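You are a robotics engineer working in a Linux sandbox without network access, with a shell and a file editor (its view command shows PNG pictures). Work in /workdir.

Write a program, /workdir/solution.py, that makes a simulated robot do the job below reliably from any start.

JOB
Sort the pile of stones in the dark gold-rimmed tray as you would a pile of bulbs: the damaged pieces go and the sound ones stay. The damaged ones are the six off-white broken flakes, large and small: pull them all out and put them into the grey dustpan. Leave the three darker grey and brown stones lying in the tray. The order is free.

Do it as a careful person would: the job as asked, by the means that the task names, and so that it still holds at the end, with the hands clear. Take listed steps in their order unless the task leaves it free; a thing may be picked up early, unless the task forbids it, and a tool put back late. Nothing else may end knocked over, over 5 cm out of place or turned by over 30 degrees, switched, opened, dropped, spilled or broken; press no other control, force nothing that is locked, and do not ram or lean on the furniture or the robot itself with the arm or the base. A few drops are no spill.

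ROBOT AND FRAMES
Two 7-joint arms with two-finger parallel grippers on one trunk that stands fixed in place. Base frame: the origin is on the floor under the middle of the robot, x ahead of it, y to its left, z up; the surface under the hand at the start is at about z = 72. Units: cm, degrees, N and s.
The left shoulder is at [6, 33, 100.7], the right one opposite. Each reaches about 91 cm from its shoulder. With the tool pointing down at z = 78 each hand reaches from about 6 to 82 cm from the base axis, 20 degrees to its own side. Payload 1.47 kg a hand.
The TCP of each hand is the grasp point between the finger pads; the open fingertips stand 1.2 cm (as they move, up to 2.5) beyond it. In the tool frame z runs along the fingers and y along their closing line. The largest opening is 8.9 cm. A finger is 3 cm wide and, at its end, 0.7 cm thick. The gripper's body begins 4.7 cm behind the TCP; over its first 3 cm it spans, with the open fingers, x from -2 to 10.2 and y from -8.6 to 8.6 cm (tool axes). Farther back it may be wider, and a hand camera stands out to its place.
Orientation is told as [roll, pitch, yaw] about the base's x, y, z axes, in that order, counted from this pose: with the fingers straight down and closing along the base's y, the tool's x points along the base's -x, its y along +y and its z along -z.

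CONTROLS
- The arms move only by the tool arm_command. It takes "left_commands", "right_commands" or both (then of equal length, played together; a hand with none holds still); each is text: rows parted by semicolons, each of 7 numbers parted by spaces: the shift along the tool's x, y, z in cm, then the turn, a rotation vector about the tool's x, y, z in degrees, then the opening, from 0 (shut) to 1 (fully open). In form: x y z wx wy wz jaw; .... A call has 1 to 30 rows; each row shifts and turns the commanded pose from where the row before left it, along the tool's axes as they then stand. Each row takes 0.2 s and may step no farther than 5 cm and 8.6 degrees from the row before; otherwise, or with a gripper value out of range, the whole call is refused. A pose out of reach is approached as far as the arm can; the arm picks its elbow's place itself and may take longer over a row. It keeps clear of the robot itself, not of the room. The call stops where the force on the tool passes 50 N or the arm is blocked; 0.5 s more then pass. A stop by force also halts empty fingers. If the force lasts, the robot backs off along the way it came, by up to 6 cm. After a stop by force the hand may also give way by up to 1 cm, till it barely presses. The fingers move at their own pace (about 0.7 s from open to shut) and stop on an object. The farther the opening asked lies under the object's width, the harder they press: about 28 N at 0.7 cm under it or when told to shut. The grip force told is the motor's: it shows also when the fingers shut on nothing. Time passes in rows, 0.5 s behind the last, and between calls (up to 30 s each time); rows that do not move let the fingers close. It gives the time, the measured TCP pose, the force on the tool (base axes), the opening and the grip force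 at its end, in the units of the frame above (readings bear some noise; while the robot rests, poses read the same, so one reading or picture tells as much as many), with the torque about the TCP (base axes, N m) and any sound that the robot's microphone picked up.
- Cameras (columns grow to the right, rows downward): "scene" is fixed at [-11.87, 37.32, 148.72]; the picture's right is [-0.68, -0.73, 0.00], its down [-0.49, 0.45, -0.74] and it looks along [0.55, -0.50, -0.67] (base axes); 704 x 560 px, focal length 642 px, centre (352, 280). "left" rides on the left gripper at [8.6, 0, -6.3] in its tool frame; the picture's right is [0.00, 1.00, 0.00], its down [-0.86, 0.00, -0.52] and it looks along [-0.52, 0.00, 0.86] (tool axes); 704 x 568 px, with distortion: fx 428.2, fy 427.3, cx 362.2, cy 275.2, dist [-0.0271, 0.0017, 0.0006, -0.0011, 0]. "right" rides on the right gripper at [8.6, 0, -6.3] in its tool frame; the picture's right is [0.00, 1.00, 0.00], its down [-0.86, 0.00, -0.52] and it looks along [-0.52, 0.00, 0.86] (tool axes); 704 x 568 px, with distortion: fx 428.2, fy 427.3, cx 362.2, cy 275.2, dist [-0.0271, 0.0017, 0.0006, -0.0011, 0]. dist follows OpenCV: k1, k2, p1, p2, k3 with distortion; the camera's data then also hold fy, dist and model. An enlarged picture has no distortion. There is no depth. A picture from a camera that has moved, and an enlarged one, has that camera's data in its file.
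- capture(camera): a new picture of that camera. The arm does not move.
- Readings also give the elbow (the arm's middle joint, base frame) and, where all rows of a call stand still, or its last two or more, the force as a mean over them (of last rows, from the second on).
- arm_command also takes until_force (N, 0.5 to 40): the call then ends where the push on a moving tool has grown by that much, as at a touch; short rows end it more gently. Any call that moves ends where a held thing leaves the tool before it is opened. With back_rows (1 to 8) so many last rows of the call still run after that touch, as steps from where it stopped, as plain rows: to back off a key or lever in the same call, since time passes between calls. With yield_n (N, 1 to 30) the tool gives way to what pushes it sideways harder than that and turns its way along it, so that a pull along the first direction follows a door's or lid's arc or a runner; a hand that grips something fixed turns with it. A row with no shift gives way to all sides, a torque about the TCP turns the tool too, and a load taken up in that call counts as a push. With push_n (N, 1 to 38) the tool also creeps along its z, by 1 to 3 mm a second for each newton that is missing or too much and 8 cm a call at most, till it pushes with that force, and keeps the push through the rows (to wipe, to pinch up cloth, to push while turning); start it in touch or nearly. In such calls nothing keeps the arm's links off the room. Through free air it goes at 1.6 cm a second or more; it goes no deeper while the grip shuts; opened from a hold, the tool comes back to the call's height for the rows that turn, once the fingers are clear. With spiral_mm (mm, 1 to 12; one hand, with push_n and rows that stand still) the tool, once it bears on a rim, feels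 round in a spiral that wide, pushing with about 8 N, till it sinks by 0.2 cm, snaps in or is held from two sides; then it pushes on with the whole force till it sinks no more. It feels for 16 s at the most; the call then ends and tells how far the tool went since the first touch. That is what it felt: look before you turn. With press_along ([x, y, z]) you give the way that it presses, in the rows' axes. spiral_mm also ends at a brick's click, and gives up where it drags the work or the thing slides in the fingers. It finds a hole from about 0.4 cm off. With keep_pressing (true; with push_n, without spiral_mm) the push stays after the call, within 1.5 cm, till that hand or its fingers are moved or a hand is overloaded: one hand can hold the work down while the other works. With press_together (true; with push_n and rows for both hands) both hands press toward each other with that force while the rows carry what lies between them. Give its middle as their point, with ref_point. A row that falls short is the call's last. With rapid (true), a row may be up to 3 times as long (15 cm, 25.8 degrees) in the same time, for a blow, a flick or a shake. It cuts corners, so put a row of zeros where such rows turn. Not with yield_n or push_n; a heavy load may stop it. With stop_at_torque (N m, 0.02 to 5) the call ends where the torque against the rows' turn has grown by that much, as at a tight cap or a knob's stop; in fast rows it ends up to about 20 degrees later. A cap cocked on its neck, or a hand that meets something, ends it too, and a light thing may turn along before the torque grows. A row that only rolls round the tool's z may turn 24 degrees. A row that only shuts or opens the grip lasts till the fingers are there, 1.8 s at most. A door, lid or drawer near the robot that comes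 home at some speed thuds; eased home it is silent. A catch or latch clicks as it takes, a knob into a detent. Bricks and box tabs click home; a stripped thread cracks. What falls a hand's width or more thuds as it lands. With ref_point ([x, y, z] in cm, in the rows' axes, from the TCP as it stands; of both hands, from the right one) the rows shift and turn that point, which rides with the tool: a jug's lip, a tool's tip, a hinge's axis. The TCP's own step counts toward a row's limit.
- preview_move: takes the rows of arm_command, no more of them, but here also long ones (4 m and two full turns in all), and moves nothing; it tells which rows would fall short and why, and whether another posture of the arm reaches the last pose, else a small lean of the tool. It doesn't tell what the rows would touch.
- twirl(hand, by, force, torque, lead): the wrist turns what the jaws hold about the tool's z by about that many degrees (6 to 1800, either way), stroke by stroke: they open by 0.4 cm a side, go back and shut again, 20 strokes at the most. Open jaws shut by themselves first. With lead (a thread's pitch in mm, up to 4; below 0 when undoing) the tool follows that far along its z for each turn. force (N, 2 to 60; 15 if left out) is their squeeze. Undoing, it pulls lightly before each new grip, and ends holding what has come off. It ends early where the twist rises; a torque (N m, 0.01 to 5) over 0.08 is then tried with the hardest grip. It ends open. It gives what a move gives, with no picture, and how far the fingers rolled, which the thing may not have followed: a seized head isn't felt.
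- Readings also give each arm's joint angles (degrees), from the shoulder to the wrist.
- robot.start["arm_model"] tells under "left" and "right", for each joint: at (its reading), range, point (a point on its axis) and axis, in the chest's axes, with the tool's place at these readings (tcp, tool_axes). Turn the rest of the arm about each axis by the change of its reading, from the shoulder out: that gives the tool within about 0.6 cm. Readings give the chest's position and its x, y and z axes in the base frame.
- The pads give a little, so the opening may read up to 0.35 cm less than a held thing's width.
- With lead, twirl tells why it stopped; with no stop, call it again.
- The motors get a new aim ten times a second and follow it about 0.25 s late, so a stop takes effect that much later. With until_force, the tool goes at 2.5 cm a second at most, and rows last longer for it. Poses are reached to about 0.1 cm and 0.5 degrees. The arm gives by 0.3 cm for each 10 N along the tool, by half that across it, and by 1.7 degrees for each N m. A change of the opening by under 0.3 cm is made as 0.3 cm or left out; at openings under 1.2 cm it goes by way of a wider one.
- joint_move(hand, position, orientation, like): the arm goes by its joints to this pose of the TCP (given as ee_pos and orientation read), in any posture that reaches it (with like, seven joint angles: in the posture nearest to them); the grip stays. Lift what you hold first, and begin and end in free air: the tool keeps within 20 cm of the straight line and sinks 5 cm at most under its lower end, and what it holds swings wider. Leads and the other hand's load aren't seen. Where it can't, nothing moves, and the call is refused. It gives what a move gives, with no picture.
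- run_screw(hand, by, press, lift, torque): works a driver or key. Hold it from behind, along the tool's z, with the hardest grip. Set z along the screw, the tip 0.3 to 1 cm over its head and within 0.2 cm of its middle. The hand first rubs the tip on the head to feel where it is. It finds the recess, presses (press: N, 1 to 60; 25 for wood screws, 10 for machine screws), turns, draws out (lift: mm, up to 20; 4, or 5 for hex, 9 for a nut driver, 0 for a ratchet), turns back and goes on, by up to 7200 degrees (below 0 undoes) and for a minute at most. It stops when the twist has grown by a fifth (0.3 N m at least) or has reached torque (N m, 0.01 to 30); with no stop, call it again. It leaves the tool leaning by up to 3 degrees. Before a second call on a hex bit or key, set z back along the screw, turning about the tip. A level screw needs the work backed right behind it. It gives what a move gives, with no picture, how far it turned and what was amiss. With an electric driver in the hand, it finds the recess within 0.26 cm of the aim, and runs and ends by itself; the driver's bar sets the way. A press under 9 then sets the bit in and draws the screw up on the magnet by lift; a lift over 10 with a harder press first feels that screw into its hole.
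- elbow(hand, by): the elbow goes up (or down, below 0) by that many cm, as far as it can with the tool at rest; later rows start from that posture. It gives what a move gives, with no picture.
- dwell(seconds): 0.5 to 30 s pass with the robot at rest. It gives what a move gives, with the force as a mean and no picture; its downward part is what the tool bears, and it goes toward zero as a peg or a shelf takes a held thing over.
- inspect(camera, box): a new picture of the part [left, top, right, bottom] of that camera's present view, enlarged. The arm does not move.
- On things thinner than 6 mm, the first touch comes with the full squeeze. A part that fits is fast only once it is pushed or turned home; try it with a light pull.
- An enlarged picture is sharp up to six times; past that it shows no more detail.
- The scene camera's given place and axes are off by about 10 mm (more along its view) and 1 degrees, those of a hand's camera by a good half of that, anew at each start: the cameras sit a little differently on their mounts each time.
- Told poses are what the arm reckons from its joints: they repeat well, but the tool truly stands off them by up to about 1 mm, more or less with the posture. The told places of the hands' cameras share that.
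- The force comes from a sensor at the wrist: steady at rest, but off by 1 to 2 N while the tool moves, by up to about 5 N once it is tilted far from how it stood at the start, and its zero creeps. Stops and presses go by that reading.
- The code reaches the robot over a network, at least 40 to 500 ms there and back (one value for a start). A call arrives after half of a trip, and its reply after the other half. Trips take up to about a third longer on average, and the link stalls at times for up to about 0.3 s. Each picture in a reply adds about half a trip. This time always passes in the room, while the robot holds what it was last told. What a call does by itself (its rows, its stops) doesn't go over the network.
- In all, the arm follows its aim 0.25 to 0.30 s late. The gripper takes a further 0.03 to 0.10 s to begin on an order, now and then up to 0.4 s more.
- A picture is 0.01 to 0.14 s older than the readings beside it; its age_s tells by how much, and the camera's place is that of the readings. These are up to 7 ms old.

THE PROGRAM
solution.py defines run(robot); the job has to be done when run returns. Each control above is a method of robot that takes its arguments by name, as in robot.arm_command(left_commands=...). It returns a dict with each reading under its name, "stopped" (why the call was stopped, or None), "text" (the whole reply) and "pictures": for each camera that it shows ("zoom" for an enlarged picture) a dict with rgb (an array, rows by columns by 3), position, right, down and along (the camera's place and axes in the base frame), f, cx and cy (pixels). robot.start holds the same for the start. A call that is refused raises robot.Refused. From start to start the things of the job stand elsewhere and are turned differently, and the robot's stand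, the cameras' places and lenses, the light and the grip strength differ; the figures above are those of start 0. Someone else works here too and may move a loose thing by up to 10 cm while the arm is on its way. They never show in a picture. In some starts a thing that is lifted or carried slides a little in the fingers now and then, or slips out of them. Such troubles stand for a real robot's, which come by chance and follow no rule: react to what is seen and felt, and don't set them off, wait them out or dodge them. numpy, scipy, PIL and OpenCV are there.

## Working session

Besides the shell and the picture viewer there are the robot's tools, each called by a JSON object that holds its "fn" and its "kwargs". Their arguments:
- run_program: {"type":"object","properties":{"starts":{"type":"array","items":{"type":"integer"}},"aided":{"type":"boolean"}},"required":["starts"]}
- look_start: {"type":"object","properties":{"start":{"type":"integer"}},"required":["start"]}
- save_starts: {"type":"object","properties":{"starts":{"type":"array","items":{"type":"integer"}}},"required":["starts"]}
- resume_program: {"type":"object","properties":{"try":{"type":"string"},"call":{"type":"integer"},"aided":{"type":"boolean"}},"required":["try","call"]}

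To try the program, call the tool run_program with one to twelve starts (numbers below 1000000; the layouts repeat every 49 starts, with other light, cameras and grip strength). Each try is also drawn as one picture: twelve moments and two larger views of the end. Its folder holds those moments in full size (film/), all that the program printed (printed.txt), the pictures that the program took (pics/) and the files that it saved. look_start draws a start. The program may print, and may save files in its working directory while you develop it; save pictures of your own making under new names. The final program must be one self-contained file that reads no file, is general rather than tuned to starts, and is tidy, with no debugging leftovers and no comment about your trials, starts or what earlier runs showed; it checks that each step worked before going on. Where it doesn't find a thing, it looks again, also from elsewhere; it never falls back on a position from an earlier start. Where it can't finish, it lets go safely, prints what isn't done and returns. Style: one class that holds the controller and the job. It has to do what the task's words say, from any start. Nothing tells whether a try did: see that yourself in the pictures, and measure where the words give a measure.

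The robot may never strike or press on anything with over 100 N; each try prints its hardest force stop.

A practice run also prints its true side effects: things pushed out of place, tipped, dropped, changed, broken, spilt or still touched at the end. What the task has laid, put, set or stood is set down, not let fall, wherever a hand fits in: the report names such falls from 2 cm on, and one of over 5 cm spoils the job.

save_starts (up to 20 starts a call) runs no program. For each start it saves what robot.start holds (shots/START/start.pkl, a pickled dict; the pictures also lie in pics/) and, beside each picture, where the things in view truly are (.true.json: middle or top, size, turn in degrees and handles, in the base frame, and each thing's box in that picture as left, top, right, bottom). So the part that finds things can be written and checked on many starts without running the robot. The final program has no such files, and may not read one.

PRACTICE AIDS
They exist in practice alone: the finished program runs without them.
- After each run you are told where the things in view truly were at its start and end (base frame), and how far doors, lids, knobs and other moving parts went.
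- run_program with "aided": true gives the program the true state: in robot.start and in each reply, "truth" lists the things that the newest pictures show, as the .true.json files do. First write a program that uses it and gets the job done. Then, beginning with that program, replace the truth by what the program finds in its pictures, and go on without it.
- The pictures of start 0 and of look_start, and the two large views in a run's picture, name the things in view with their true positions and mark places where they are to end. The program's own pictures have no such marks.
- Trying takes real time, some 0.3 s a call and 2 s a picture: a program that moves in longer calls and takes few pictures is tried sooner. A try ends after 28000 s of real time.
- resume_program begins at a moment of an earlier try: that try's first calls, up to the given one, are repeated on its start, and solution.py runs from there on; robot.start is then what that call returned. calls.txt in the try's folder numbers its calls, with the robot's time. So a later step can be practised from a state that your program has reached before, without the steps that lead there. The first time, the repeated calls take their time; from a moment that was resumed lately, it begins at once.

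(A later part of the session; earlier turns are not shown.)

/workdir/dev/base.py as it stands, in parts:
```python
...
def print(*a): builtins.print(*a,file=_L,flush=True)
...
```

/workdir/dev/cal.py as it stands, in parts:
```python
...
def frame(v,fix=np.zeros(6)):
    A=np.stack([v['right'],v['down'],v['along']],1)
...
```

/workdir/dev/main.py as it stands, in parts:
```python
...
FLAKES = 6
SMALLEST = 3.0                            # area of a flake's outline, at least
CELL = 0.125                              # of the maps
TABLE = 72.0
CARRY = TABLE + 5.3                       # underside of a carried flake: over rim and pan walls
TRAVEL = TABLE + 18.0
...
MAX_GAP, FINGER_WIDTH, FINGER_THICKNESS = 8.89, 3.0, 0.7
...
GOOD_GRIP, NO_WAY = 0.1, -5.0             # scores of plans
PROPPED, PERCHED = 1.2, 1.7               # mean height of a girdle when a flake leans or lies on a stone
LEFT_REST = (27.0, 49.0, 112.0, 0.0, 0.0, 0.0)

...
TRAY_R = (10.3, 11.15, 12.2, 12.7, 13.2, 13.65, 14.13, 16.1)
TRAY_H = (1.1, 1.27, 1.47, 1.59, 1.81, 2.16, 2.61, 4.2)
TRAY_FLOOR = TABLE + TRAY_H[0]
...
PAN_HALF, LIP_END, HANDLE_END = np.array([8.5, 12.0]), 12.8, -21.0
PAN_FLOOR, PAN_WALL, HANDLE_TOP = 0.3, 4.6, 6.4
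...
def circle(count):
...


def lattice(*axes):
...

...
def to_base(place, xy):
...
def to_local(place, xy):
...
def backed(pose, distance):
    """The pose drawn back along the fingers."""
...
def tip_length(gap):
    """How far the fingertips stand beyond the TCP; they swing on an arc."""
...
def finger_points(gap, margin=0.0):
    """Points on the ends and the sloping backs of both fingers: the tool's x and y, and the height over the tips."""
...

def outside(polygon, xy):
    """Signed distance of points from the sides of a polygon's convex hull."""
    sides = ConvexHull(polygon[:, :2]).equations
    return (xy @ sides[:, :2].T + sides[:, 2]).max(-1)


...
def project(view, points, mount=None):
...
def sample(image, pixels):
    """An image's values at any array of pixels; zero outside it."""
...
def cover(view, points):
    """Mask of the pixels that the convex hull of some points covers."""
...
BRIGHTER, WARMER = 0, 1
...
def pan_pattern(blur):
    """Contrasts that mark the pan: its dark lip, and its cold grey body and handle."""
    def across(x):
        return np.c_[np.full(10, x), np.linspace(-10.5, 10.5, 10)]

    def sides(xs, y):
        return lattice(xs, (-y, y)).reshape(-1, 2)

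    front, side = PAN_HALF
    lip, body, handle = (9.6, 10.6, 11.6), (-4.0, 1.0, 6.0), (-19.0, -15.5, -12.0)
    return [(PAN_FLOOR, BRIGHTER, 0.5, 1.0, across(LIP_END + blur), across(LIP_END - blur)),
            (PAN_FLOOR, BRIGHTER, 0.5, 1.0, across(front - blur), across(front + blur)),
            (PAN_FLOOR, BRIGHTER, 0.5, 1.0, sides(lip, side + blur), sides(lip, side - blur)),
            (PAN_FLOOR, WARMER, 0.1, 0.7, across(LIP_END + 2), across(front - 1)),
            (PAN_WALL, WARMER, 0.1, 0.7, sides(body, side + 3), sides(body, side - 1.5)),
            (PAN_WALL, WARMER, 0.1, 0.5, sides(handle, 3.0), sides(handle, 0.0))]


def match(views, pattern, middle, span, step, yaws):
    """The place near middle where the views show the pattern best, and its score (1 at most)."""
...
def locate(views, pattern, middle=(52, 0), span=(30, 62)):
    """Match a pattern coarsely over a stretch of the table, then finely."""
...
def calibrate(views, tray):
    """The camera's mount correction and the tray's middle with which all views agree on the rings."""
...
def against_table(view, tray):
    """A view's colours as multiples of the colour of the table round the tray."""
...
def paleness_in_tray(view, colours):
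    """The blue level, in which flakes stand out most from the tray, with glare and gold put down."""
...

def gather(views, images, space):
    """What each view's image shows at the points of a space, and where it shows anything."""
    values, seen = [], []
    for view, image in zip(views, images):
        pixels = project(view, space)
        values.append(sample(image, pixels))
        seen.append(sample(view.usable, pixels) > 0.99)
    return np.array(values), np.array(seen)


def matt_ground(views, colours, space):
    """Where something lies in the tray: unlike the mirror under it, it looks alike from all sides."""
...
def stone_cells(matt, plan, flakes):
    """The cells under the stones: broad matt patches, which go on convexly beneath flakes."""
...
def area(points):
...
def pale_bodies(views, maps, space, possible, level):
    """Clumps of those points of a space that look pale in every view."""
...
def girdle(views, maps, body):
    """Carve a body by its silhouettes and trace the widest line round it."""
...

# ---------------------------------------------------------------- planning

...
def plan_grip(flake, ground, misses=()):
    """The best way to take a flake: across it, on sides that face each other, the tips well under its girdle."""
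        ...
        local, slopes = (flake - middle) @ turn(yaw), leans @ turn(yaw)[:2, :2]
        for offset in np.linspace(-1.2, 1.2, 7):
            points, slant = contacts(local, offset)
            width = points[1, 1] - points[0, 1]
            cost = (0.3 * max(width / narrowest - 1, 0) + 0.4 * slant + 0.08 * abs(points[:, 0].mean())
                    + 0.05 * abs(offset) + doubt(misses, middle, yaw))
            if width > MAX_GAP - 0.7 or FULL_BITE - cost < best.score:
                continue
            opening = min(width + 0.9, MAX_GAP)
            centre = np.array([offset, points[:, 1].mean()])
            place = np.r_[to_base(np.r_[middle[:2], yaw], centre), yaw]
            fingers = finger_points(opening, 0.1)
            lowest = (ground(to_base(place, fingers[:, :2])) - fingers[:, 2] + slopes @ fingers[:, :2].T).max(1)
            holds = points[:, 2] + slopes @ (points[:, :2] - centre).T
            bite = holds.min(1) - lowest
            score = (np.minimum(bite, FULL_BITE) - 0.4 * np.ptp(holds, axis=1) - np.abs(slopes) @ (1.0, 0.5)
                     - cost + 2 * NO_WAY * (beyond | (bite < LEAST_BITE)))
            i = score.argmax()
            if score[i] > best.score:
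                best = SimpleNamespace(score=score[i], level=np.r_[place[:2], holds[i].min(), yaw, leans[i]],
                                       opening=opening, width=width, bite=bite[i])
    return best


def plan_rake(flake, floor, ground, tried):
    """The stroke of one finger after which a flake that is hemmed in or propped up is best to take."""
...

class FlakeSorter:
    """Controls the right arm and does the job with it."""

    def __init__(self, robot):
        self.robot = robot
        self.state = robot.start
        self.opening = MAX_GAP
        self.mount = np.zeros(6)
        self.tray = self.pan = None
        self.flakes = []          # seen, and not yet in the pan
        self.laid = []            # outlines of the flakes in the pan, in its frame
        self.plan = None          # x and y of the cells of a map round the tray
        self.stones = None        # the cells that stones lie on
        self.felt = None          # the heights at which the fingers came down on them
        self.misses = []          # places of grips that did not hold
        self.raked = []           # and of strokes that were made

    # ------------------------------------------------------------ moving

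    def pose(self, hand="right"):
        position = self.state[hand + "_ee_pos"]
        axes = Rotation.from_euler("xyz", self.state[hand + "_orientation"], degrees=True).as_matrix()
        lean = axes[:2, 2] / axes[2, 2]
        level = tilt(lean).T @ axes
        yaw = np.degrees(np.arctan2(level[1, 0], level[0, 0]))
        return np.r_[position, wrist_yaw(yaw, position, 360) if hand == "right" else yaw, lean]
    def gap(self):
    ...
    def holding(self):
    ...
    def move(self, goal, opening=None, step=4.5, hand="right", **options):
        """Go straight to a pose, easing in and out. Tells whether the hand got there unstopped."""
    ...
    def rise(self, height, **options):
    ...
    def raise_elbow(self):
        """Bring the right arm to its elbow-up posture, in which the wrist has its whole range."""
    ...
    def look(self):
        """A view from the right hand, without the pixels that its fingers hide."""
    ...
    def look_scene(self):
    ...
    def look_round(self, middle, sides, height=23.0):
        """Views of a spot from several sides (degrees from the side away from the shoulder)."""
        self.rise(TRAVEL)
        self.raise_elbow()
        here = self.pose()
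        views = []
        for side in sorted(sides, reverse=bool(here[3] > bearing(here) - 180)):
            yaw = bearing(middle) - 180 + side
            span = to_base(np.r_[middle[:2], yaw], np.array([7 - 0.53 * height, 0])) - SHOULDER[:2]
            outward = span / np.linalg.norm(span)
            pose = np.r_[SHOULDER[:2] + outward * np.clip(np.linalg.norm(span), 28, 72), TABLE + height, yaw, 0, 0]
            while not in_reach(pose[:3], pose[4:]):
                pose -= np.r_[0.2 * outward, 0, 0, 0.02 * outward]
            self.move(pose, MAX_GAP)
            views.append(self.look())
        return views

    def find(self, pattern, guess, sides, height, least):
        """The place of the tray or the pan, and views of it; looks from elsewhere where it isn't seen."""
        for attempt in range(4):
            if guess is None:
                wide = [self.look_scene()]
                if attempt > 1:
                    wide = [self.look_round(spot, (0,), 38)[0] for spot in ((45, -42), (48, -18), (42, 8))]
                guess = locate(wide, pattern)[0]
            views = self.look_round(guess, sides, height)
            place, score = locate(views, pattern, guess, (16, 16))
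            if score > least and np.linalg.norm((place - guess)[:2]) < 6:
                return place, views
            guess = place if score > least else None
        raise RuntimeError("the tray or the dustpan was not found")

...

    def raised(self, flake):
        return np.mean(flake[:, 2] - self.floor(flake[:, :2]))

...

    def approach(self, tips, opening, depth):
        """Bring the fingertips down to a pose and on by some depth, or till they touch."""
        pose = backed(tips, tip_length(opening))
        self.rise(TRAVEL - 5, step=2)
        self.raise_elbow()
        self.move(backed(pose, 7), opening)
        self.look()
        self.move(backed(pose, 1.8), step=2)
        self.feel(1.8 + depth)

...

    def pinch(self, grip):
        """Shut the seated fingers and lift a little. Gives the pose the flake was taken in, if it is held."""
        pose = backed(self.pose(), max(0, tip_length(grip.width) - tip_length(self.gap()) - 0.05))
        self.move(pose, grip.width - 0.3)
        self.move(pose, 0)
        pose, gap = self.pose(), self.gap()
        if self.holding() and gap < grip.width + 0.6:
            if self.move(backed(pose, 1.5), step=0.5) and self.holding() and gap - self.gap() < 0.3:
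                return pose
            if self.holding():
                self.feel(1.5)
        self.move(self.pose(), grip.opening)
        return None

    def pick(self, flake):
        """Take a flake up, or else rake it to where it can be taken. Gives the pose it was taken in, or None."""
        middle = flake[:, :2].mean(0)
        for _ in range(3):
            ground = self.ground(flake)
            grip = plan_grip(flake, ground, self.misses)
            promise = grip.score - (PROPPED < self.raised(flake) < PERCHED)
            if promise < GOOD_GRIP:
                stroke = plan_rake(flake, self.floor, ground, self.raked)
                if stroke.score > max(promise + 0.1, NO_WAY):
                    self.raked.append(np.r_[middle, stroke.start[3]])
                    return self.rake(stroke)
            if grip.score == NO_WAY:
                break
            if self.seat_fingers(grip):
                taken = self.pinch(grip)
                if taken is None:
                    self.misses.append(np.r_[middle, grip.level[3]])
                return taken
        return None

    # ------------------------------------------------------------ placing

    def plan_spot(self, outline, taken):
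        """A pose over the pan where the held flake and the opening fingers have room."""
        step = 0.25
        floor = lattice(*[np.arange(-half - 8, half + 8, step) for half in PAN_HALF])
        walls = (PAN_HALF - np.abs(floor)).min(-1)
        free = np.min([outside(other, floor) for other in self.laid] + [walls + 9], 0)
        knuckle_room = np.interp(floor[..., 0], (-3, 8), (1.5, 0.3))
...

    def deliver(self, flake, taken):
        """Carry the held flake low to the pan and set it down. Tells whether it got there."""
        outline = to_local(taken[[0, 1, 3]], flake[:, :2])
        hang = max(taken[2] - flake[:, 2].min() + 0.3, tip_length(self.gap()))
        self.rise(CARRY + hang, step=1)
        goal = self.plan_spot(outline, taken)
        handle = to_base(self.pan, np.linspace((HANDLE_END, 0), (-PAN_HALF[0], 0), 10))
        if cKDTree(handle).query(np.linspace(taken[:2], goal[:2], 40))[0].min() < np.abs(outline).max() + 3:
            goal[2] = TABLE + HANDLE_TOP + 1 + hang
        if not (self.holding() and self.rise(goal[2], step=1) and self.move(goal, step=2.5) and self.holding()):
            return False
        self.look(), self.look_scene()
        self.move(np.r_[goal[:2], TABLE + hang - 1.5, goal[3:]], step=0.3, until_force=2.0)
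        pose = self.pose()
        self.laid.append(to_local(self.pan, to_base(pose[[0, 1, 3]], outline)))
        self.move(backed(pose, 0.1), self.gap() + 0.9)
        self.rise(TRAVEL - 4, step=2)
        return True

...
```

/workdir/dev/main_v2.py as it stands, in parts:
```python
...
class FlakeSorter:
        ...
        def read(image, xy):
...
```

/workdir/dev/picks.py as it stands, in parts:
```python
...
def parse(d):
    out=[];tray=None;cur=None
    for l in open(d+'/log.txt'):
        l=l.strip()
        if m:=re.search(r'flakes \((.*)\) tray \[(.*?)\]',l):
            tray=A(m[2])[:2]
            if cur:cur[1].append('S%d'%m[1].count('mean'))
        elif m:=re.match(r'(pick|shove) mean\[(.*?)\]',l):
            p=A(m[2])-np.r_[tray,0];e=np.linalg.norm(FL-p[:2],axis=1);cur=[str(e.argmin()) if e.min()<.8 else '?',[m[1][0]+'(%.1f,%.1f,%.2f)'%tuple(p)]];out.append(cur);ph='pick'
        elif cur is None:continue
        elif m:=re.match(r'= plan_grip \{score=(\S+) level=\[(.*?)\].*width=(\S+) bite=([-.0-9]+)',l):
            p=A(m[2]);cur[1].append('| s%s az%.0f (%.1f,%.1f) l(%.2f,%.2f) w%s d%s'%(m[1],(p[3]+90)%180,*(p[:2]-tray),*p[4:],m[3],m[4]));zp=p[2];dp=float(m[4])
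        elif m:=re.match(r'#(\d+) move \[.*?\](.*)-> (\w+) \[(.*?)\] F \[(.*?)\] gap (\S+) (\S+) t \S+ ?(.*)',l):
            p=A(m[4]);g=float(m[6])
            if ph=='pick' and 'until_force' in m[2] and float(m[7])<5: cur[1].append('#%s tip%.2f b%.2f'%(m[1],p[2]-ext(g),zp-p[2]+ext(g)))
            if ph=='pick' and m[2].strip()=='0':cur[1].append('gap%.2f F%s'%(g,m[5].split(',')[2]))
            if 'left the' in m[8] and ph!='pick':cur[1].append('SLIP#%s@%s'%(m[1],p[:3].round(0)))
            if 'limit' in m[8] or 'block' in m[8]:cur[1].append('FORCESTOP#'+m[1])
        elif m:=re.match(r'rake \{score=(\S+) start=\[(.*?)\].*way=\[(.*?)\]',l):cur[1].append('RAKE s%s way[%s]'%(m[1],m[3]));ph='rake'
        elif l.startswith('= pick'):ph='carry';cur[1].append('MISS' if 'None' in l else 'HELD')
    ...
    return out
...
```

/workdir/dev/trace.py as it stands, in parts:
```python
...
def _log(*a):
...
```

View /workdir/dev/m.png

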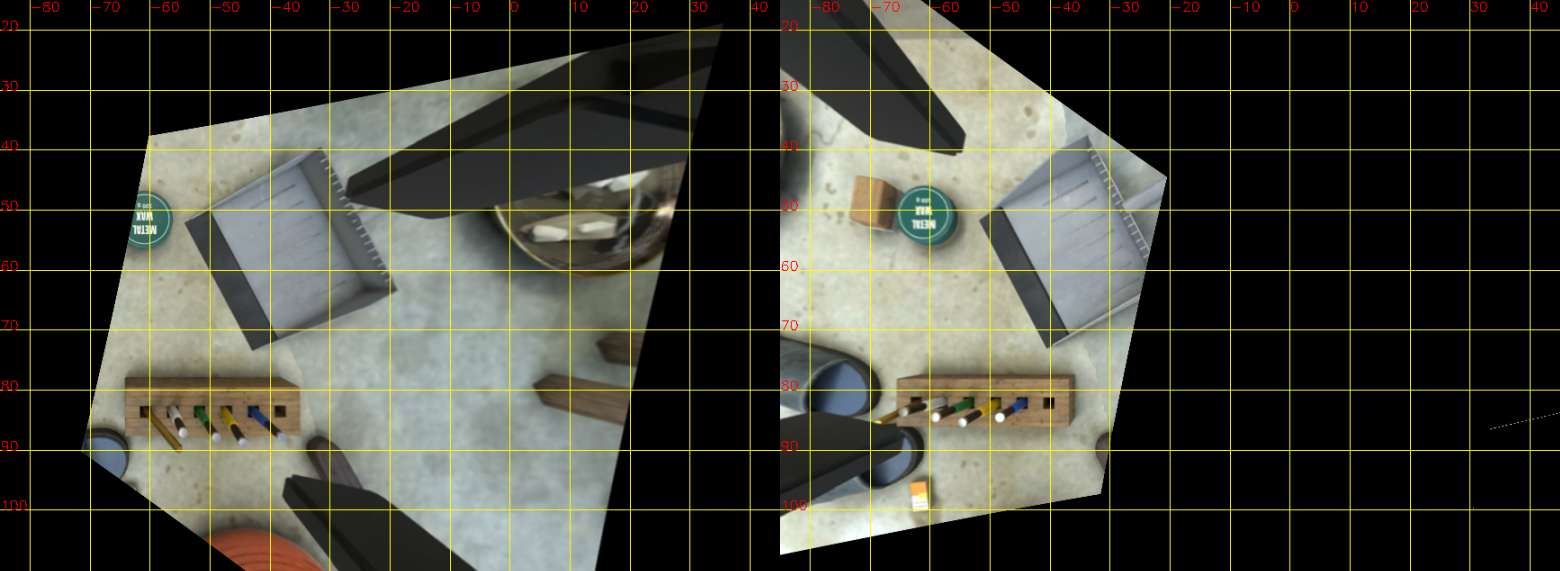

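```bash
cd /workdir && cp dev/main.py dev/main_v3.py && python - <<'E'
s=open('dev/main.py').read()
def rep(a,b,new):
    global s
    i=s.index(a);j=s.index(b,i) if b else len(s);s=s[:i]+new+s[j:]
s=s.replace("""            (PAN_FLOOR, WARMER, 0.1, 0.7, across(LIP_END + 2), across(front - 1)),
""","""            (PAN_FLOOR, WARMER, 0.1, 0.7, across(LIP_END + 2), across(front - 1)),
            (PAN_FLOOR, WARMER, 0.1, 0.5, across(LIP_END + 2), across(lip[1])),
""")
s=s.replace("""            opening = min(width + 0.9, MAX_GAP)
            centre = np.array([offset""","""            centre = np.array([offset""").replace("fingers = finger_points(opening, 0.1)\n            lowest","fingers = finger_points(width + 0.4, 0.1)\n            lowest")
s=s.replace("""level=np.r_[place[:2], holds[i].min(), yaw, leans[i]],
                                       opening=opening, width=width, bite=bite[i])""","""level=np.r_[place[:2], holds[i].mean(), yaw, leans[i]],
                                       opening=min(width + 0.5 + 0.4 * width / narrowest, MAX_GAP), width=width)""")
rep("def gather","def gather",'''def paleness_on_table(view):
    """Brightness in warm light, as a multiple of the picture's usual level."""
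    level = view.rgb / np.median(view.rgb[view.usable > 0], 0)
    return level[..., 0]


''')
rep("# ---------------------------------------------------------------- planning","# ---------------------------------------------------------------- planning",'''def still_shows(view, flake):
    """Whether a view has an even patch with a distinct edge where a flake was measured."""
    outward = np.cross(np.roll(flake, -3, 0) - np.roll(flake, 3, 0), (0, 0, 1))
    outward /= np.linalg.norm(outward, axis=1, keepdims=True)
    inner, outer = (np.log(sample(view.rgb.mean(2), project(view, flake + d * outward)) + 5) for d in (-0.45, 0.4))
    return np.mean((np.abs(inner - np.median(inner)) < 0.3) & (np.abs(inner - outer) > 0.1)) > 0.72


''')
rep("class FlakeSorter","    # ------------------------------------------------------------ moving",'''class Unfinished(Exception):
    """The job cannot go on."""


class FlakeSorter:
    """Controls the right arm and does the job with it."""

    def __init__(self, robot):
        self.robot = robot
        self.state = robot.start
        self.opening = MAX_GAP
        self.mount = np.zeros(6)
        self.tray = self.pan = None
        self.pan_in_scene = None  # where the scene camera saw the pan when the hand's camera found it, and how well
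        self.flakes = []          # measured, and not in the pan
        self.laid = []            # outlines of the flakes in the pan, in its frame
        self.plan = None          # x and y of the cells of a map round the flakes
        self.stones = None        # the cells that stones lie on
        self.felt = None          # the heights at which the fingers came down on them
        self.misses = []          # places of grips that did not hold
        self.raked = []           # places of the strokes that were made
        self.gone = []            # places where a flake was not seen again from close by
        self.slips = []           # places where a flake left the fingers

''')
s=s.replace("            self.move(pose, MAX_GAP)\n            views.append","            self.move(pose, None if self.holding() else MAX_GAP)\n            views.append")
rep("    def find(self","    def raised",'''    def find(self, name, pattern, guess, sides, height, least):
        """The place of the tray or the pan, and views of it; looks from elsewhere where it isn't seen."""
        for attempt in range(5):
            if guess is None:
                wide = [self.look_scene()]
                if attempt > 1:
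                    wide = [self.look_round(spot, (0,), 38)[0] for spot in ((45, -42), (48, -18), (42, 8))]
                guess = locate(wide, pattern)[0]
            views = self.look_round(guess, sides, height)
            place, score = locate(views, pattern, guess, (16, 16))
            if score > least and np.linalg.norm((place - guess)[:2]) < 6:
                return place, views
            guess = place if score > least else None
        raise Unfinished(f"the {name} was not found")

    def find_pan(self):
        self.pan = self.find("dustpan", pan_pattern, self.pan, (-90, 90), 32, 0.5)[0]
        self.pan_in_scene = match([self.look_scene()], pan_pattern(1.0), self.pan, (5, 5), 0.5, self.pan[2:])

    def pan_has_moved(self):
        (place, score), views = self.pan_in_scene, [self.look_scene()]
        there, near = (match(views, pan_pattern(1.0), place, (span, span), 0.5, place[2:])[1] for span in (0.5, 11))
        return there < max(near - 0.1, 0.4 * score)

    def map_space(self, middle, bottom):
        """Begin a new map round a spot, and give the points of the space over it."""
        span = np.arange(-15.5, 15.5, CELL)
        space = lattice(middle[0] + span, middle[1] + span, bottom + np.arange(0.1, 3.6, 0.2))
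        self.plan = space[:, :, 0, :2]
        self.felt = np.zeros(space.shape[:2])
        self.stones = np.zeros(space.shape[:2], bool)
        return space

    def measure(self, views, maps, space, region, level):
        """The flakes in a region of the map."""
        possible = region[..., None] & (space[..., 2] > self.floor(self.plan)[..., None])
        flakes = [girdle(views, maps, body) for body in pale_bodies(views, maps, space, possible, level)]
        for flake in flakes:
            flake[:, 2] = np.clip(self.floor(flake[:, :2]) + 0.45, flake[:, 2], flake[:, 2] + 0.4)
        return [flake for flake in flakes if SMALLEST < area(flake) < LARGEST]

    def survey_tray(self):
        """Find the tray, calibrate the hand's camera on it, and measure the flakes and stones in it."""
        self.tray, views = self.find("tray", tray_pattern, self.tray, ALL_SIDES, 23, 0.25)
        self.mount[:], self.tray[:2] = calibrate(views, self.tray)
        space = self.map_space(self.tray, TRAY_FLOOR)
        inside = np.linalg.norm(self.plan - self.tray[:2], axis=-1) < 15.4
        colours = [against_table(view, self.tray) for view in views]
        maps = [paleness_in_tray(view, image) for view, image in zip(views, colours)]
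        self.flakes = self.measure(views, maps, space, inside, 1.08)
        for view in views:
            for flake in self.flakes:
                view.usable[cover(view, np.r_[flake + (0, 0, 0.25), flake - (0, 0, 0.6)])] = 0
        self.stones = stone_cells(matt_ground(views, colours, space[:, :, 1:12]) & inside, self.plan, self.flakes)

    def survey_table(self, spot):
        """Measure the flakes that lie astray round a spot. Gives the outlines of those seen in the pan."""
        views = self.look_round(spot, ALL_SIDES, 23)
        space = self.map_space(spot, TABLE)
        beside = np.linalg.norm(self.plan - self.tray[:2], axis=-1) > 15
        self.flakes = []
        return []

    # ------------------------------------------------------------ picking

    def floor(self, xy):
        """The height of the tray, the pan or the table."""
        radius = np.linalg.norm(xy - self.tray[:2], axis=-1)
        height = np.interp(radius, TRAY_R, TRAY_H) * (radius < TRAY_R[-1] + 0.3)
        if self.pan is not None and radius.max() > TRAY_R[-1]:
            height = np.maximum(height, pan_height(to_local(self.pan, xy)))
        return TABLE + height

''')
rep("def outside","def outside",'''def pan_height(xy):
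    """The height of the pan over the table, at points in its own frame."""
    x, y = xy[..., 0], np.abs(xy[..., 1])
    body = (x > -PAN_HALF[0] - 0.8) & (x < LIP_END) & (y < PAN_HALF[1] + 0.6)
    wall = (x < -PAN_HALF[0] + 0.4) | (y > PAN_HALF[1] - 0.4)
    handle = (x > HANDLE_END - 0.5) & (x < -PAN_HALF[0]) & (y < 1.6)
    return np.where(body, np.where(wall, np.interp(x, (-5, LIP_END), (PAN_WALL, 1)), PAN_FLOOR), HANDLE_TOP * handle)


''')
s=s.replace("SMALLEST = 3.0                            # area of a flake's outline, at least","SMALLEST, LARGEST = 3.0, 60.0             # area of a flake's outline")
s=s.replace("LEFT_REST =","ALL_SIDES = (-150, -90, -30, 30, 90, 150)\nLEFT_REST =")
rep("    def approach","    def pinch",'''    def hover(self, flake, tips, opening):
        """Bring the fingertips over a pose, and tell whether the flake still lies as it was measured."""
        self.rise(TRAVEL - 4, step=2)
        self.raise_elbow()
        self.move(backed(tips, tip_length(opening) + 7), opening)
        place = np.r_[flake[:, :2].mean(0), tips[3]]
        confirmed = any(np.linalg.norm((place - other)[:2]) < 0.4 for other in self.gone[-1:])
        if confirmed or still_shows(self.look(), flake):
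            return True
        self.gone.append(place)
        return False

    def land(self, tips, depth):
        """Bring the fingertips down to a pose and on by some depth, or till they touch."""
        pose = backed(tips, tip_length(self.gap()))
        if self.pose()[2] < pose[2] + 2 or self.move(backed(pose, 1.8), step=0.5, until_force=4.0):
            self.move(backed(pose, -depth), step=0.2, until_force=2.0)

    def seat_fingers(self, grip):
        """Bring the fingers down round a flake, and close up to it. Where they land too high, note what they felt."""
        self.land(grip.level, 0.9)
        if backed(self.pose(), -tip_length(self.gap()))[2] < grip.level[2] + 0.5:
            self.move(backed(self.pose(), 0.25), grip.width + 0.25)
            self.land(grip.level, 0.9)
        tips = backed(self.pose(), -tip_length(self.gap()))
        if tips[2] < grip.level[2]:
            return True
        x, y = np.moveaxis(np.abs(to_local(tips[[0, 1, 3]], self.plan)), -1, 0)
        under = (x < FINGER_WIDTH / 2 + 0.3) & (np.abs(y - (self.gap() + FINGER_THICKNESS) / 2) < 0.7)
        if (under & self.stones).any():
            under &= self.stones
        self.felt[under] = tips[2] - (self.plan[under] - tips[:2]) @ tips[4:]
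        self.move(backed(self.pose(), 0.3), grip.opening)
        return False

    def rake(self, stroke):
        """Draw a finger lightly over the ground, so that it drops behind a flake and takes it along."""
        self.land(stroke.start, 1.8)
        self.move(self.pose() + np.r_[stroke.way, 0, 0, 0, 0], step=0.07, push_n=2.0)

''')
rep("    def pick(","    # ------------------------------------------------------------ placing",'''    def pick(self, flake):
        """Take a flake up, or else rake it to where it can be taken. Gives the pose it was taken in, or None."""
        middle = flake[:, :2].mean(0)
        for _ in range(3):
            ground = self.ground(flake)
            grip = plan_grip(flake, ground, self.misses)
            promise = grip.score - (PROPPED < self.raised(flake) < PERCHED)
            if promise < GOOD_GRIP:
                stroke = plan_rake(flake, self.floor, ground, self.raked)
                if stroke.score > max(promise + 0.1, NO_WAY):
                    if self.hover(flake, stroke.start, stroke.opening):
                        self.rake(stroke)
                        self.raked.append(np.r_[middle, stroke.start[3]])
                    break
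            if grip.score == NO_WAY or not self.hover(flake, grip.level, grip.opening):
                break
            if self.seat_fingers(grip):
                taken = self.pinch(grip)
                if taken is not None:
                    return taken
                self.misses.append(np.r_[middle, grip.level[3]])
                break
            self.move(backed(self.pose(), 3), step=1)
        self.move(backed(self.pose(), 3), step=1)
        return None

''')
rep("    def deliver",None,'''    def carry(self, outline, taken, hang):
        """Carry the held flake low to a free spot over the pan. Tells whether it is still held there."""
        start, goal = self.pose(), self.plan_spot(outline, taken)
        handle = to_base(self.pan, np.linspace((HANDLE_END, 0), (-PAN_HALF[0], 0), 10))
        goal[2] = CARRY + hang
        if cKDTree(handle).query(np.linspace(start[:2], goal[:2], 40))[0].min() < np.abs(outline).max() + 3:
            goal[2] = TABLE + HANDLE_TOP + 1 + hang
        self.rise(goal[2], step=1)
        if self.holding():
            self.move(goal, step=2.5)
        return self.holding()

    def deliver(self, flake, taken):
        """Set the held flake down on the floor of the pan. Tells whether it got there."""
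        outline = to_local(taken[[0, 1, 3]], flake[:, :2])
        hang = max(taken[2] - flake[:, 2].min() + 0.4, tip_length(self.gap()))
        for allowance in (1.1, 1.1, 1.8, 1.8, 3.0):
            if not self.carry(outline, taken, hang):
                return False
            if self.pan_has_moved():
                self.find_pan()
                if not self.carry(outline, taken, hang):
                    return False
            pose = self.pose()
            self.move(np.r_[pose[:2], TABLE + hang - 1.5, pose[3:]], step=0.3, until_force=2.0)
            if not self.holding():
                return False
            pose = self.pose()
            self.laid.append(to_local(self.pan, to_base(pose[[0, 1, 3]], outline)))
            excess = pose[2] - hang - TABLE - PAN_FLOOR
            if excess < allowance:
                self.let_go()
                return True
            if excess > 2.5:
                self.find_pan()
        raise Unfinished("no free spot was found in the dustpan")

    def let_go(self):
        self.move(backed(self.pose(), 0.1), self.gap() + 0.9)
        self.rise(TRAVEL - 4, step=2)

    # ------------------------------------------------------------ the job

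    def search(self):
        """Look for flakes in the tray, then round the pan and along the way. Tells whether any are left."""
        self.survey_tray()
        if self.flakes:
            return True
        self.find_pan()
        self.laid = self.survey_table(self.pan)
        for spot in self.slips:
            self.survey_table(spot)
        return False

    def sort(self):
        self.move(np.array(LEFT_REST), hand="left")
        for _ in range(30):
            if not self.flakes and not self.search():
                return
            if self.pan is None:
                self.find_pan()
            flake = max(self.flakes, key=len)
            rest = [other for other in self.flakes if other is not flake]
            taken = self.pick(flake)
            self.flakes = []
            if taken is not None:
                if self.deliver(flake, taken):
                    self.flakes = rest
                else:
                    self.slips.append(self.pose()[:2])
        raise Unfinished("some flakes could not be gripped")

    def run(self):
        try:
            self.sort()
        except (Unfinished, self.robot.Refused) as reason:
            print(f"Not all six flakes are known to be in the dustpan: {reason}.")
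            if self.holding():
                self.move(self.pose() * (1, 1, 0, 1, 1, 1) + (0, 0, TABLE, 0, 0, 0), step=0.5, until_force=2.0)
                self.let_go()
        self.rise(TRAVEL + 10)


def run(robot):
    FlakeSorter(robot).run()
''')
open('dev/main.py','w').write(s)
s=open('dev/picks.py').read()
s=s.replace(r"width=(\S+) bite=([-.0-9]+)'",r"width=([-.0-9]+)()'").replace(";dp=float(m[4])","")
s=s.replace("'until_force' in m[2] and float(m[7])<5","'until_force' in m[2] and float(m[7])<5 and not ('4.00' in m[2] and m[3]=='True')")
open('dev/picks.py','w').write(s)
E
cat > dev/drop.py <<'E'


# ---- dev: simulated slips
_DROPS={}
_carry0=FlakeSorter.carry;_CN=[0]
def _carry(self,outline,taken,hang):
    _CN[0]+=1
    rng=np.random.default_rng(int(abs(self.robot.start['right_ee_pos'][0])*100)+_CN[0])
    if _CN[0] in _DROPS:
        start,goal=self.pose(),self.plan_spot(outline,taken);goal[2]=start[2]=TABLE+HANDLE_TOP+1+hang
        k=_DROPS[_CN[0]]
        P=np.linspace(start,goal,60);r=np.linalg.norm(P[:,:2]-self.tray[:2],axis=1);ph=pan_height(to_local(self.pan,P[:,:2]))
        if k=='table':p=P[rng.choice(np.flatnonzero((r>16.5)&(ph==0)))]
        elif k=='tray':p=P[rng.choice(np.flatnonzero(r<16))]
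        elif k=='pan':p=P[rng.choice(np.flatnonzero(ph>0))]
        elif k=='any':p=P[rng.integers(60)]
        elif k=='rim':p=P[np.flatnonzero(r>17)[0]]
        elif k=='wall':p=P[np.flatnonzero(ph>0)[0]-2]
        else: p=np.r_[to_base(self.pan,np.array(k,float)),goal[2:]]
        self.rise(goal[2],step=1);self.move(p,step=2.5)
        low=max(self.floor(p[:2]+np.array([q*circle(16) for q in (0,1.5,3,4.5,6)])).max()+0.8,TABLE+3)
        self.move(np.r_[p[:2],min(low+hang,p[2]),p[3:]],step=0.5,until_force=3)
        self.move(self.pose(),self.gap()+1.5);self.move(self.pose(),0);_log('DROP',k,p)
        return False
    return _carry0(self,outline,taken,hang)
FlakeSorter.carry=_carry
E
(cat dev/main.py dev/trace.py dev/drop.py; echo "_DROPS.update({2:'table',3:(18,0),4:(10.5,-6),5:'rim'})") > solution.py; python -c "import solution"
```

```text
(no output)
```

{"fn": "run_program", "kwargs": {"starts": [103,111,114,115], "aided": true}}

```text
start 103: the program ran to its end; ended at 513 s after 283 calls; force stops 0; side effects: none; picture: runs/017_start103/film.png
truly, at the start (base frame, cm): plaster chip middle [59.1, 9.1, 74.3], turned -99.0 degrees; dustpan middle [54.6, -25.3, 75.2], turned -43.0 degrees; plaster chip middle [58.1, 15.9, 75.2], turned -90.0 degrees; plaster chip middle [50.0, 12.4, 75.5], turned -93.0 degrees; plaster chip middle [48.1, 22.2, 74.2], turned 0.0 degrees; plaster chip middle [41.1, 14.8, 73.7], turned -90.0 degrees; plaster chip middle [45.4, 5.0, 74.0], turned -30.0 degrees; stone middle [50.2, 14.9, 74.1], turned 0.0 degrees; plain tray middle [50.0, 13.0, 74.1], turned -90.0 degrees; stone middle [49.8, 10.5, 73.9], turned 0.0 degrees; brick chip middle [57.4, 13.9, 74.0], turned -90.0 degrees
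truly, at the end (base frame, cm): plaster chip middle [60.8, -19.7, 72.9], turned 148.0 degrees; dustpan middle [54.7, -25.3, 75.2], turned -43.0 degrees; plaster chip middle [58.2, -3.5, 72.5], turned 146.0 degrees; plaster chip middle [51.0, -30.5, 73.0], turned 86.0 degrees; plaster chip middle [56.2, -12.2, 73.0], turned -89.0 degrees; plaster chip middle [72.0, -39.7, 72.6], turned 113.0 degrees; plaster chip middle [62.2, -41.4, 73.0], turned -118.0 degrees; stone middle [49.8, 10.5, 73.9], turned 0.0 degrees; plain tray middle [50.0, 13.0, 74.1], turned -90.0 degrees; brick chip middle [57.6, 14.0, 74.1], turned -87.0 degrees; stone middle [50.3, 15.0, 74.1], turned 0.0 degrees; knotted plastic bag middle [38.4, 64.5, 74.0]; denim rag middle [91.6, 21.1, 107.4], its own corners [[74.4, 25.3, 107.5], [88.3, 5.6, 106.8], [107.4, 18.6, 107.4], [97.2, 39.0, 107.5]], 100% lying open

start 111: the program ran to its end; ended at 889 s after 420 calls; force stops 0; side effects: none; picture: runs/017_start111/film.png
truly, at the start (base frame, cm): plaster chip middle [54.1, 4.1, 74.3], turned -99.0 degrees; dustpan middle [54.4, -32.3, 75.2], turned -62.0 degrees; plaster chip middle [53.1, 10.9, 75.2], turned -90.0 degrees; plaster chip middle [45.0, 7.4, 75.5], turned -93.0 degrees; plaster chip middle [43.1, 17.2, 74.2], turned 0.0 degrees; plaster chip middle [36.1, 9.8, 73.7], turned -90.0 degrees; plaster chip middle [40.4, 0.0, 74.0], turned -30.0 degrees; stone middle [45.2, 9.9, 74.1], turned 0.0 degrees; plain tray middle [45.0, 8.0, 74.1], turned -90.0 degrees; brick chip middle [52.4, 8.9, 74.0], turned -90.0 degrees; stone middle [44.8, 5.5, 73.9], turned 0.0 degrees
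truly, at the end (base frame, cm): plaster chip middle [61.2, -28.0, 72.9], turned 126.0 degrees; dustpan middle [54.4, -32.3, 75.2], turned -62.0 degrees; plaster chip middle [53.9, -5.4, 72.5], turned -85.0 degrees; plaster chip middle [49.6, -36.1, 73.0], turned 82.0 degrees; plaster chip middle [56.5, -21.5, 73.0], turned 57.0 degrees; plaster chip middle [65.8, -51.6, 72.6], turned 107.0 degrees; plaster chip middle [57.0, -48.1, 73.2], turned 37.0 degrees; stone middle [45.2, 5.0, 73.9], turned 4.0 degrees; brick chip middle [51.4, 8.4, 73.9], turned -83.0 degrees; plain tray middle [45.3, 7.5, 74.1], turned -86.0 degrees; stone middle [45.3, 9.4, 74.1], turned 4.0 degrees; knotted plastic bag middle [33.4, 59.5, 74.0]; denim rag middle [86.6, 16.1, 107.4], its own corners [[69.4, 20.3, 107.5], [83.3, 0.6, 106.8], [102.4, 13.6, 107.4], [92.2, 34.0, 107.5]], 100% lying open; plain tray middle [62.2, 63.7, 95.2], turned 36.0 degrees; plain tray middle [62.0, 63.5, 94.1], turned -90.0 degrees; plain tray middle [61.7, 63.3, 93.0], turned 36.0 degrees

start 114: the program ran to its end; ended at 664 s after 321 calls; force stops 0; side effects: none; picture: runs/017_start114/film.png
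truly, at the start (base frame, cm): plaster chip middle [54.1, 4.1, 74.3], turned -99.0 degrees; dustpan middle [57.3, -34.8, 75.2], turned 174.0 degrees; plaster chip middle [53.1, 10.9, 75.2], turned -90.0 degrees; plaster chip middle [45.0, 7.4, 75.5], turned -93.0 degrees; plaster chip middle [43.1, 17.2, 74.2], turned 0.0 degrees; plaster chip middle [36.1, 9.8, 73.7], turned -90.0 degrees; plaster chip middle [40.4, 0.0, 74.0], turned -30.0 degrees; stone middle [45.2, 9.9, 74.1], turned 0.0 degrees; plain tray middle [45.0, 8.0, 74.1], turned -90.0 degrees; brick chip middle [52.4, 8.9, 74.0], turned -90.0 degrees; stone middle [44.8, 5.5, 73.9], turned 0.0 degrees
truly, at the end (base frame, cm): plaster chip middle [58.1, -28.3, 72.9], turned -118.0 degrees; dustpan middle [57.2, -34.8, 75.2], turned 174.0 degrees; plaster chip middle [58.5, -8.4, 72.5], turned -141.0 degrees; plaster chip middle [55.8, -41.0, 73.0], turned -134.0 degrees; plaster chip middle [54.4, -19.1, 73.0], turned -27.0 degrees; plaster chip middle [35.3, -30.4, 72.6], turned 164.0 degrees; plaster chip middle [43.0, -27.8, 73.2], turned -72.0 degrees; stone middle [44.8, 5.4, 73.9], turned 0.0 degrees; brick chip middle [51.5, 8.8, 73.9], turned -85.0 degrees; plain tray middle [45.0, 7.9, 74.1], turned -90.0 degrees; stone middle [45.4, 10.0, 74.1], turned 1.0 degrees; knotted plastic bag middle [33.4, 59.5, 74.0]; denim rag middle [86.6, 16.1, 107.4], its own corners [[69.4, 20.3, 107.5], [83.3, 0.6, 106.8], [102.4, 13.6, 107.4], [92.2, 34.0, 107.5]], 100% lying open; plain tray middle [61.7, 63.3, 93.0], turned 36.0 degrees; plain tray middle [61.7, 63.0, 91.8], turned 72.0 degrees; plain tray middle [61.6, 63.1, 90.7], turned 144.0 degrees

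start 115: the program ran to its end; ended at 740 s after 346 calls; force stops 0; side effects: none; picture: runs/017_start115/film.png
truly, at the start (base frame, cm): plaster chip middle [54.1, 9.1, 74.3], turned -99.0 degrees; dustpan middle [47.5, -28.6, 75.2], turned 31.0 degrees; plaster chip middle [53.1, 15.9, 75.2], turned -90.0 degrees; plaster chip middle [45.0, 12.4, 75.5], turned -93.0 degrees; plaster chip middle [43.1, 22.2, 74.2], turned 0.0 degrees; plaster chip middle [36.1, 14.8, 73.7], turned -90.0 degrees; plaster chip middle [40.4, 5.1, 74.0], turned -30.0 degrees; stone middle [44.8, 10.5, 73.9], turned 0.0 degrees; stone middle [45.2, 15.0, 74.1], turned 0.0 degrees; plain tray middle [45.0, 13.0, 74.1], turned -90.0 degrees; brick chip middle [52.4, 13.9, 74.0], turned -90.0 degrees; plain tray middle [62.1, 68.7, 95.2], turned 36.0 degrees; plain tray middle [61.9, 68.6, 94.1], turned -90.0 degrees; plain tray middle [61.7, 68.3, 93.0], turned 36.0 degrees; plain tray middle [61.7, 68.1, 91.8], turned 72.0 degrees; plain tray middle [62.5, 69.4, 96.3], turned -72.0 degrees
truly, at the end (base frame, cm): plaster chip middle [50.6, -34.4, 72.9], turned -53.0 degrees; dustpan middle [47.5, -28.6, 75.2], turned 31.0 degrees; plaster chip middle [54.6, -0.5, 72.5], turned -154.0 degrees; plaster chip middle [44.9, -22.2, 73.0], turned 85.0 degrees; plaster chip middle [47.4, -10.6, 73.0], turned -13.0 degrees; plaster chip middle [66.5, -16.6, 72.6], turned 146.0 degrees; plaster chip middle [64.4, -26.1, 73.1], turned -58.0 degrees; stone middle [44.8, 10.5, 73.9], turned 0.0 degrees; plain tray middle [45.0, 13.0, 74.1], turned -90.0 degrees; brick chip middle [51.8, 13.8, 74.0], turned -91.0 degrees; stone middle [45.2, 14.9, 74.1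], turned 0.0 degrees; knotted plastic bag middle [33.4, 64.5, 74.0]; plain tray middle [62.1, 68.7, 95.2], turned 36.0 degrees; plain tray middle [62.5, 69.4, 96.3], turned -72.0 degrees; plain tray middle [61.9, 68.6, 94.1], turned -90.0 degrees; plain tray middle [62.7, 70.1, 97.4], turned -162.0 degrees
```

```bash
cd /workdir && python dev/picks.py 017 '01?' | cut -c1-330; python dev/picks.py 017 '2345' | grep MISS; grep -c "= hover False" runs/017*/log.txt; grep -c "pan_has_moved True" runs/017*/log.txt; cd dev; python tr.py 017 | cut -c1-200
```

```text
103 1 p(8.1,2.5,75.04) | s0.47 az0 (8.1,2.1) l(0.00,-0.07) w1.99 d #134 tip74.75 b0.33 #136 tip74.81 b0.27 gap1.44 F 3.3 HELD LOST S1
103 0 p(9.7,-4.1,74.58) | s0.24 az45 (9.7,-4.1) l(0.00,0.00) w4.36 d RAKE s-0.40 way[ 0.58 -1.  ] MISS S1
103 ? p(9.7,-4.8,74.42) | s-0.03 az120 (8.7,-5.6) l(0.13,-0.17) w2.35 d #180 tip74.11 b0.37 #182 tip73.99 b0.49 gap1.80 F 3.6 HELD in S0 S0 S0 S0 S0 S0
111 1 p(8.1,2.5,75.11) | s0.48 az0 (8.0,2.1) l(0.17,0.00) w1.92 d #133 tip74.49 b0.65 #135 tip74.52 b0.62 gap1.40 F 0.3 HELD LOST S1
111 0 p(9.0,-3.9,74.47) | s0.19 az52 (9.3,-4.2) l(0.00,0.07) w4.39 d RAKE s-0.12 way[ 1.69 -0.45] MISS S1
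111 ? p(10.9,-4.1,74.22) | s0.11 az75 (10.1,-3.9) l(0.00,0.07) w4.46 d #179 tip73.77 b0.47 #181 tip73.70 b0.54 gap4.40 F 1.9 MISS S1
111 ? p(11.1,-1.9,74.21) | s0.21 az82 (10.8,-1.8) l(-0.07,0.03) w4.44 d #206 tip73.73 b0.49 #208 tip73.56 b0.66 gap4.40 F 2.1 MISS S1
111 ? p(10.6,2.0,74.15) | s-0.14 az98 (11.4,2.0) l(-0.23,0.00) w4.45 d #231 tip73.97 b0.32 #233 tip73.86 b0.43 gap0.95 F 19.9 MISS S1
111 ? p(10.8,1.8,74.14) | s-0.16 az98 (11.2,1.8) l(-0.17,-0.03) w4.26 d #255 tip73.80 b0.42 #257 tip73.71 b0.51 gap4.20 F 3.8 MISS S1
111 ? p(10.6,2.6,74.19) | s-0.50 az90 (11.0,2.5) l(-0.23,-0.07) w4.24 d RAKE s-0.20 way[ 0.58 -1.  ] MISS S1
111 ? p(10.8,1.9,74.16) | s-0.53 az98 (11.6,1.9) l(-0.30,-0.03) w4.38 d RAKE s-0.36 way[-0.   -2.65] MISS S1
111 ? p(10.9,-0.5,74.21) | s0.17 az90 (10.9,-0.6) l(0.00,0.03) w3.83 d #322 tip73.72 b0.47 #324 tip73.68 b0.51 gap2.35 F 1.4 HELD in S0 S0 S0 S0 S0 S0
114 1 p(8.1,2.4,75.05) | s0.50 az0 (8.1,2.4) l(0.13,0.00) w1.81 d #130 tip74.56 b0.51 #132 tip74.55 b0.52 gap1.41 F 0.5 HELD LOST S1
114 0 p(9.0,-4.0,74.37) | s0.22 az45 (8.9,-4.1) l(0.03,0.07) w4.26 d RAKE s-0.11 way[ 1.69 -0.45] MISS S1
114 ? p(10.7,-4.2,74.24) | s0.00 az82 (10.7,-4.2) l(-0.13,0.17) w4.41 d RAKE s0.14 way[-0.3  -1.11] MISS S1
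114 ? p(10.1,-5.1,74.18) | s0.14 az60 (9.4,-4.7) l(-0.10,0.10) w4.41 d #200 tip73.48 b0.58 #202 tip73.42 b0.64 gap4.45 F 5.2 MISS S1
114 ? p(10.1,-2.6,74.02) | s-0.01 az90 (10.9,-2.6) l(-0.13,0.13) w4.12 d #225 tip73.75 b0.47 #227 tip73.67 b0.55 gap4.06 F 2.0 HELD in S0 S0 S0 S0 S0 S0
115 1 p(8.1,2.6,75.05) | s0.52 az0 (8.0,2.2) l(0.07,0.00) w1.92 d #132 tip74.50 b0.58 #134 tip74.61 b0.47 gap1.52 F 2.2 HELD LOST S1
115 0 p(9.1,-3.9,74.54) | s0.27 az30 (9.1,-4.0) l(0.00,0.00) w3.91 d RAKE s-0.24 way[ 0.3  -1.11] MISS S1
115 0 p(9.2,-4.5,74.47) | s0.26 az45 (9.2,-4.6) l(0.00,0.03) w4.34 d RAKE s-0.23 way[ 1.11 -0.3 ] MISS S1
115 ? p(10.3,-4.5,74.12) | s-0.27 az68 (10.7,-4.6) l(-0.27,0.13) w4.51 d RAKE s-0.16 way[-0.3  -1.11] MISS S1
115 ? p(9.7,-5.2,74.10) | s0.02 az52 (9.4,-4.9) l(-0.13,0.13) w4.40 d #223 tip73.44 b0.57 #225 tip73.33 b0.68 gap4.44 F 3.0 MISS S1
115 ? p(9.5,-4.7,74.09) | s-0.15 az68 (9.9,-4.8) l(-0.13,0.10) w4.41 d #248 tip73.50 b0.61 #250 tip73.41 b0.70 gap4.44 F 1.7 HELD in S0 S0 S0 S0 S0 S0
runs/017_start103/log.txt:0
runs/017_start111/log.txt:0
runs/017_start114/log.txt:0
runs/017_start115/log.txt:0
runs/017_start103/log.txt:0
runs/017_start111/log.txt:0
runs/017_start114/log.txt:0
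runs/017_start115/log.txt:0
017_start103
   147 p4.5x2.5 (9.9,-4.0,74.3) y-115 t23; b15.0x5.0 (7.7,0.9,74.1) y-87 t8
   166 p4.5x2.5 (9.9,-4.8,74.2) y-137 t14
017_start111
   146 p4.5x2.5 (9.2,-3.8,74.2) y-103 t23; p6.0x1.8 (8.9,-13.4,72.5) y-85 t125; b15.0x5.0 (6.7,0.8,74.0) y-86 t3
   165 p4.5x2.5 (11.0,-4.1,74.1) y-100 t12
   190 p4.5x2.5 (11.3,-1.8,74.0) y-93 t10; p6.0x1.8 (8.8,-13.2,72.5) y-85 t125; b15.0x5.0 (6.5,1.0,74.0) y-84 t2
   217 p4.5x2.5 (10.7,2.1,73.9) y-58 t10
   241 p4.5x2.5 (10.8,2.0,73.9) y-49 t11; p6.0x1.8 (8.7,-12.9,72.5) y-85 t125; s5.5x2.5 (0.0,-2.5,73.9) y4 t0; s6.5x4.0 (0.1,1.9,74.1) y4 t0; b15.0x5.0 (6.5,1.2,74.0) y-82 t2
   265 p4.5x2.5 (10.6,2.8,73.9) y-56 t11
   284 p4.5x2.5 (10.9,2.1,73.9) y-57 t11; b15.0x5.0 (6.3,1.0,73.9) y-81 t1
   306 p4.5x2.5 (10.9,-0.3,73.9) y-42 t10
   336 b15.0x5.0 (6.1,0.9,73.9) y-83 t0
017_start114
   039 s6.5x4.0 (0.4,2.0,74.1) y0 t0
   143 p4.5x2.5 (9.2,-3.8,74.1) y-103 t22; b15.0x5.0 (6.5,0.8,74.0) y-85 t2
   164 p4.5x2.5 (10.9,-4.1,74.0) y-98 t11
   183 p4.5x2.5 (10.3,-4.9,74.0) y-101 t11
   211 p4.5x2.5 (10.3,-2.5,73.8) y-107 t9
017_start115
   145 p4.5x2.5 (9.2,-3.9,74.3) y-104 t23; p6.0x1.8 (9.6,-13.5,72.5) y-154 t0
   164 p4.5x2.5 (9.3,-4.5,74.2) y-110 t19
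   185 p4.5x2.5 (10.3,-4.5,74.0) y-96 t11
   206 p4.5x2.5 (9.7,-5.2,73.9) y-99 t11; b15.0x5.0 (6.8,0.8,74.0) y-90 t5
   233 p4.5x2.5 (9.6,-4.7,73.9) y-102 t9
```

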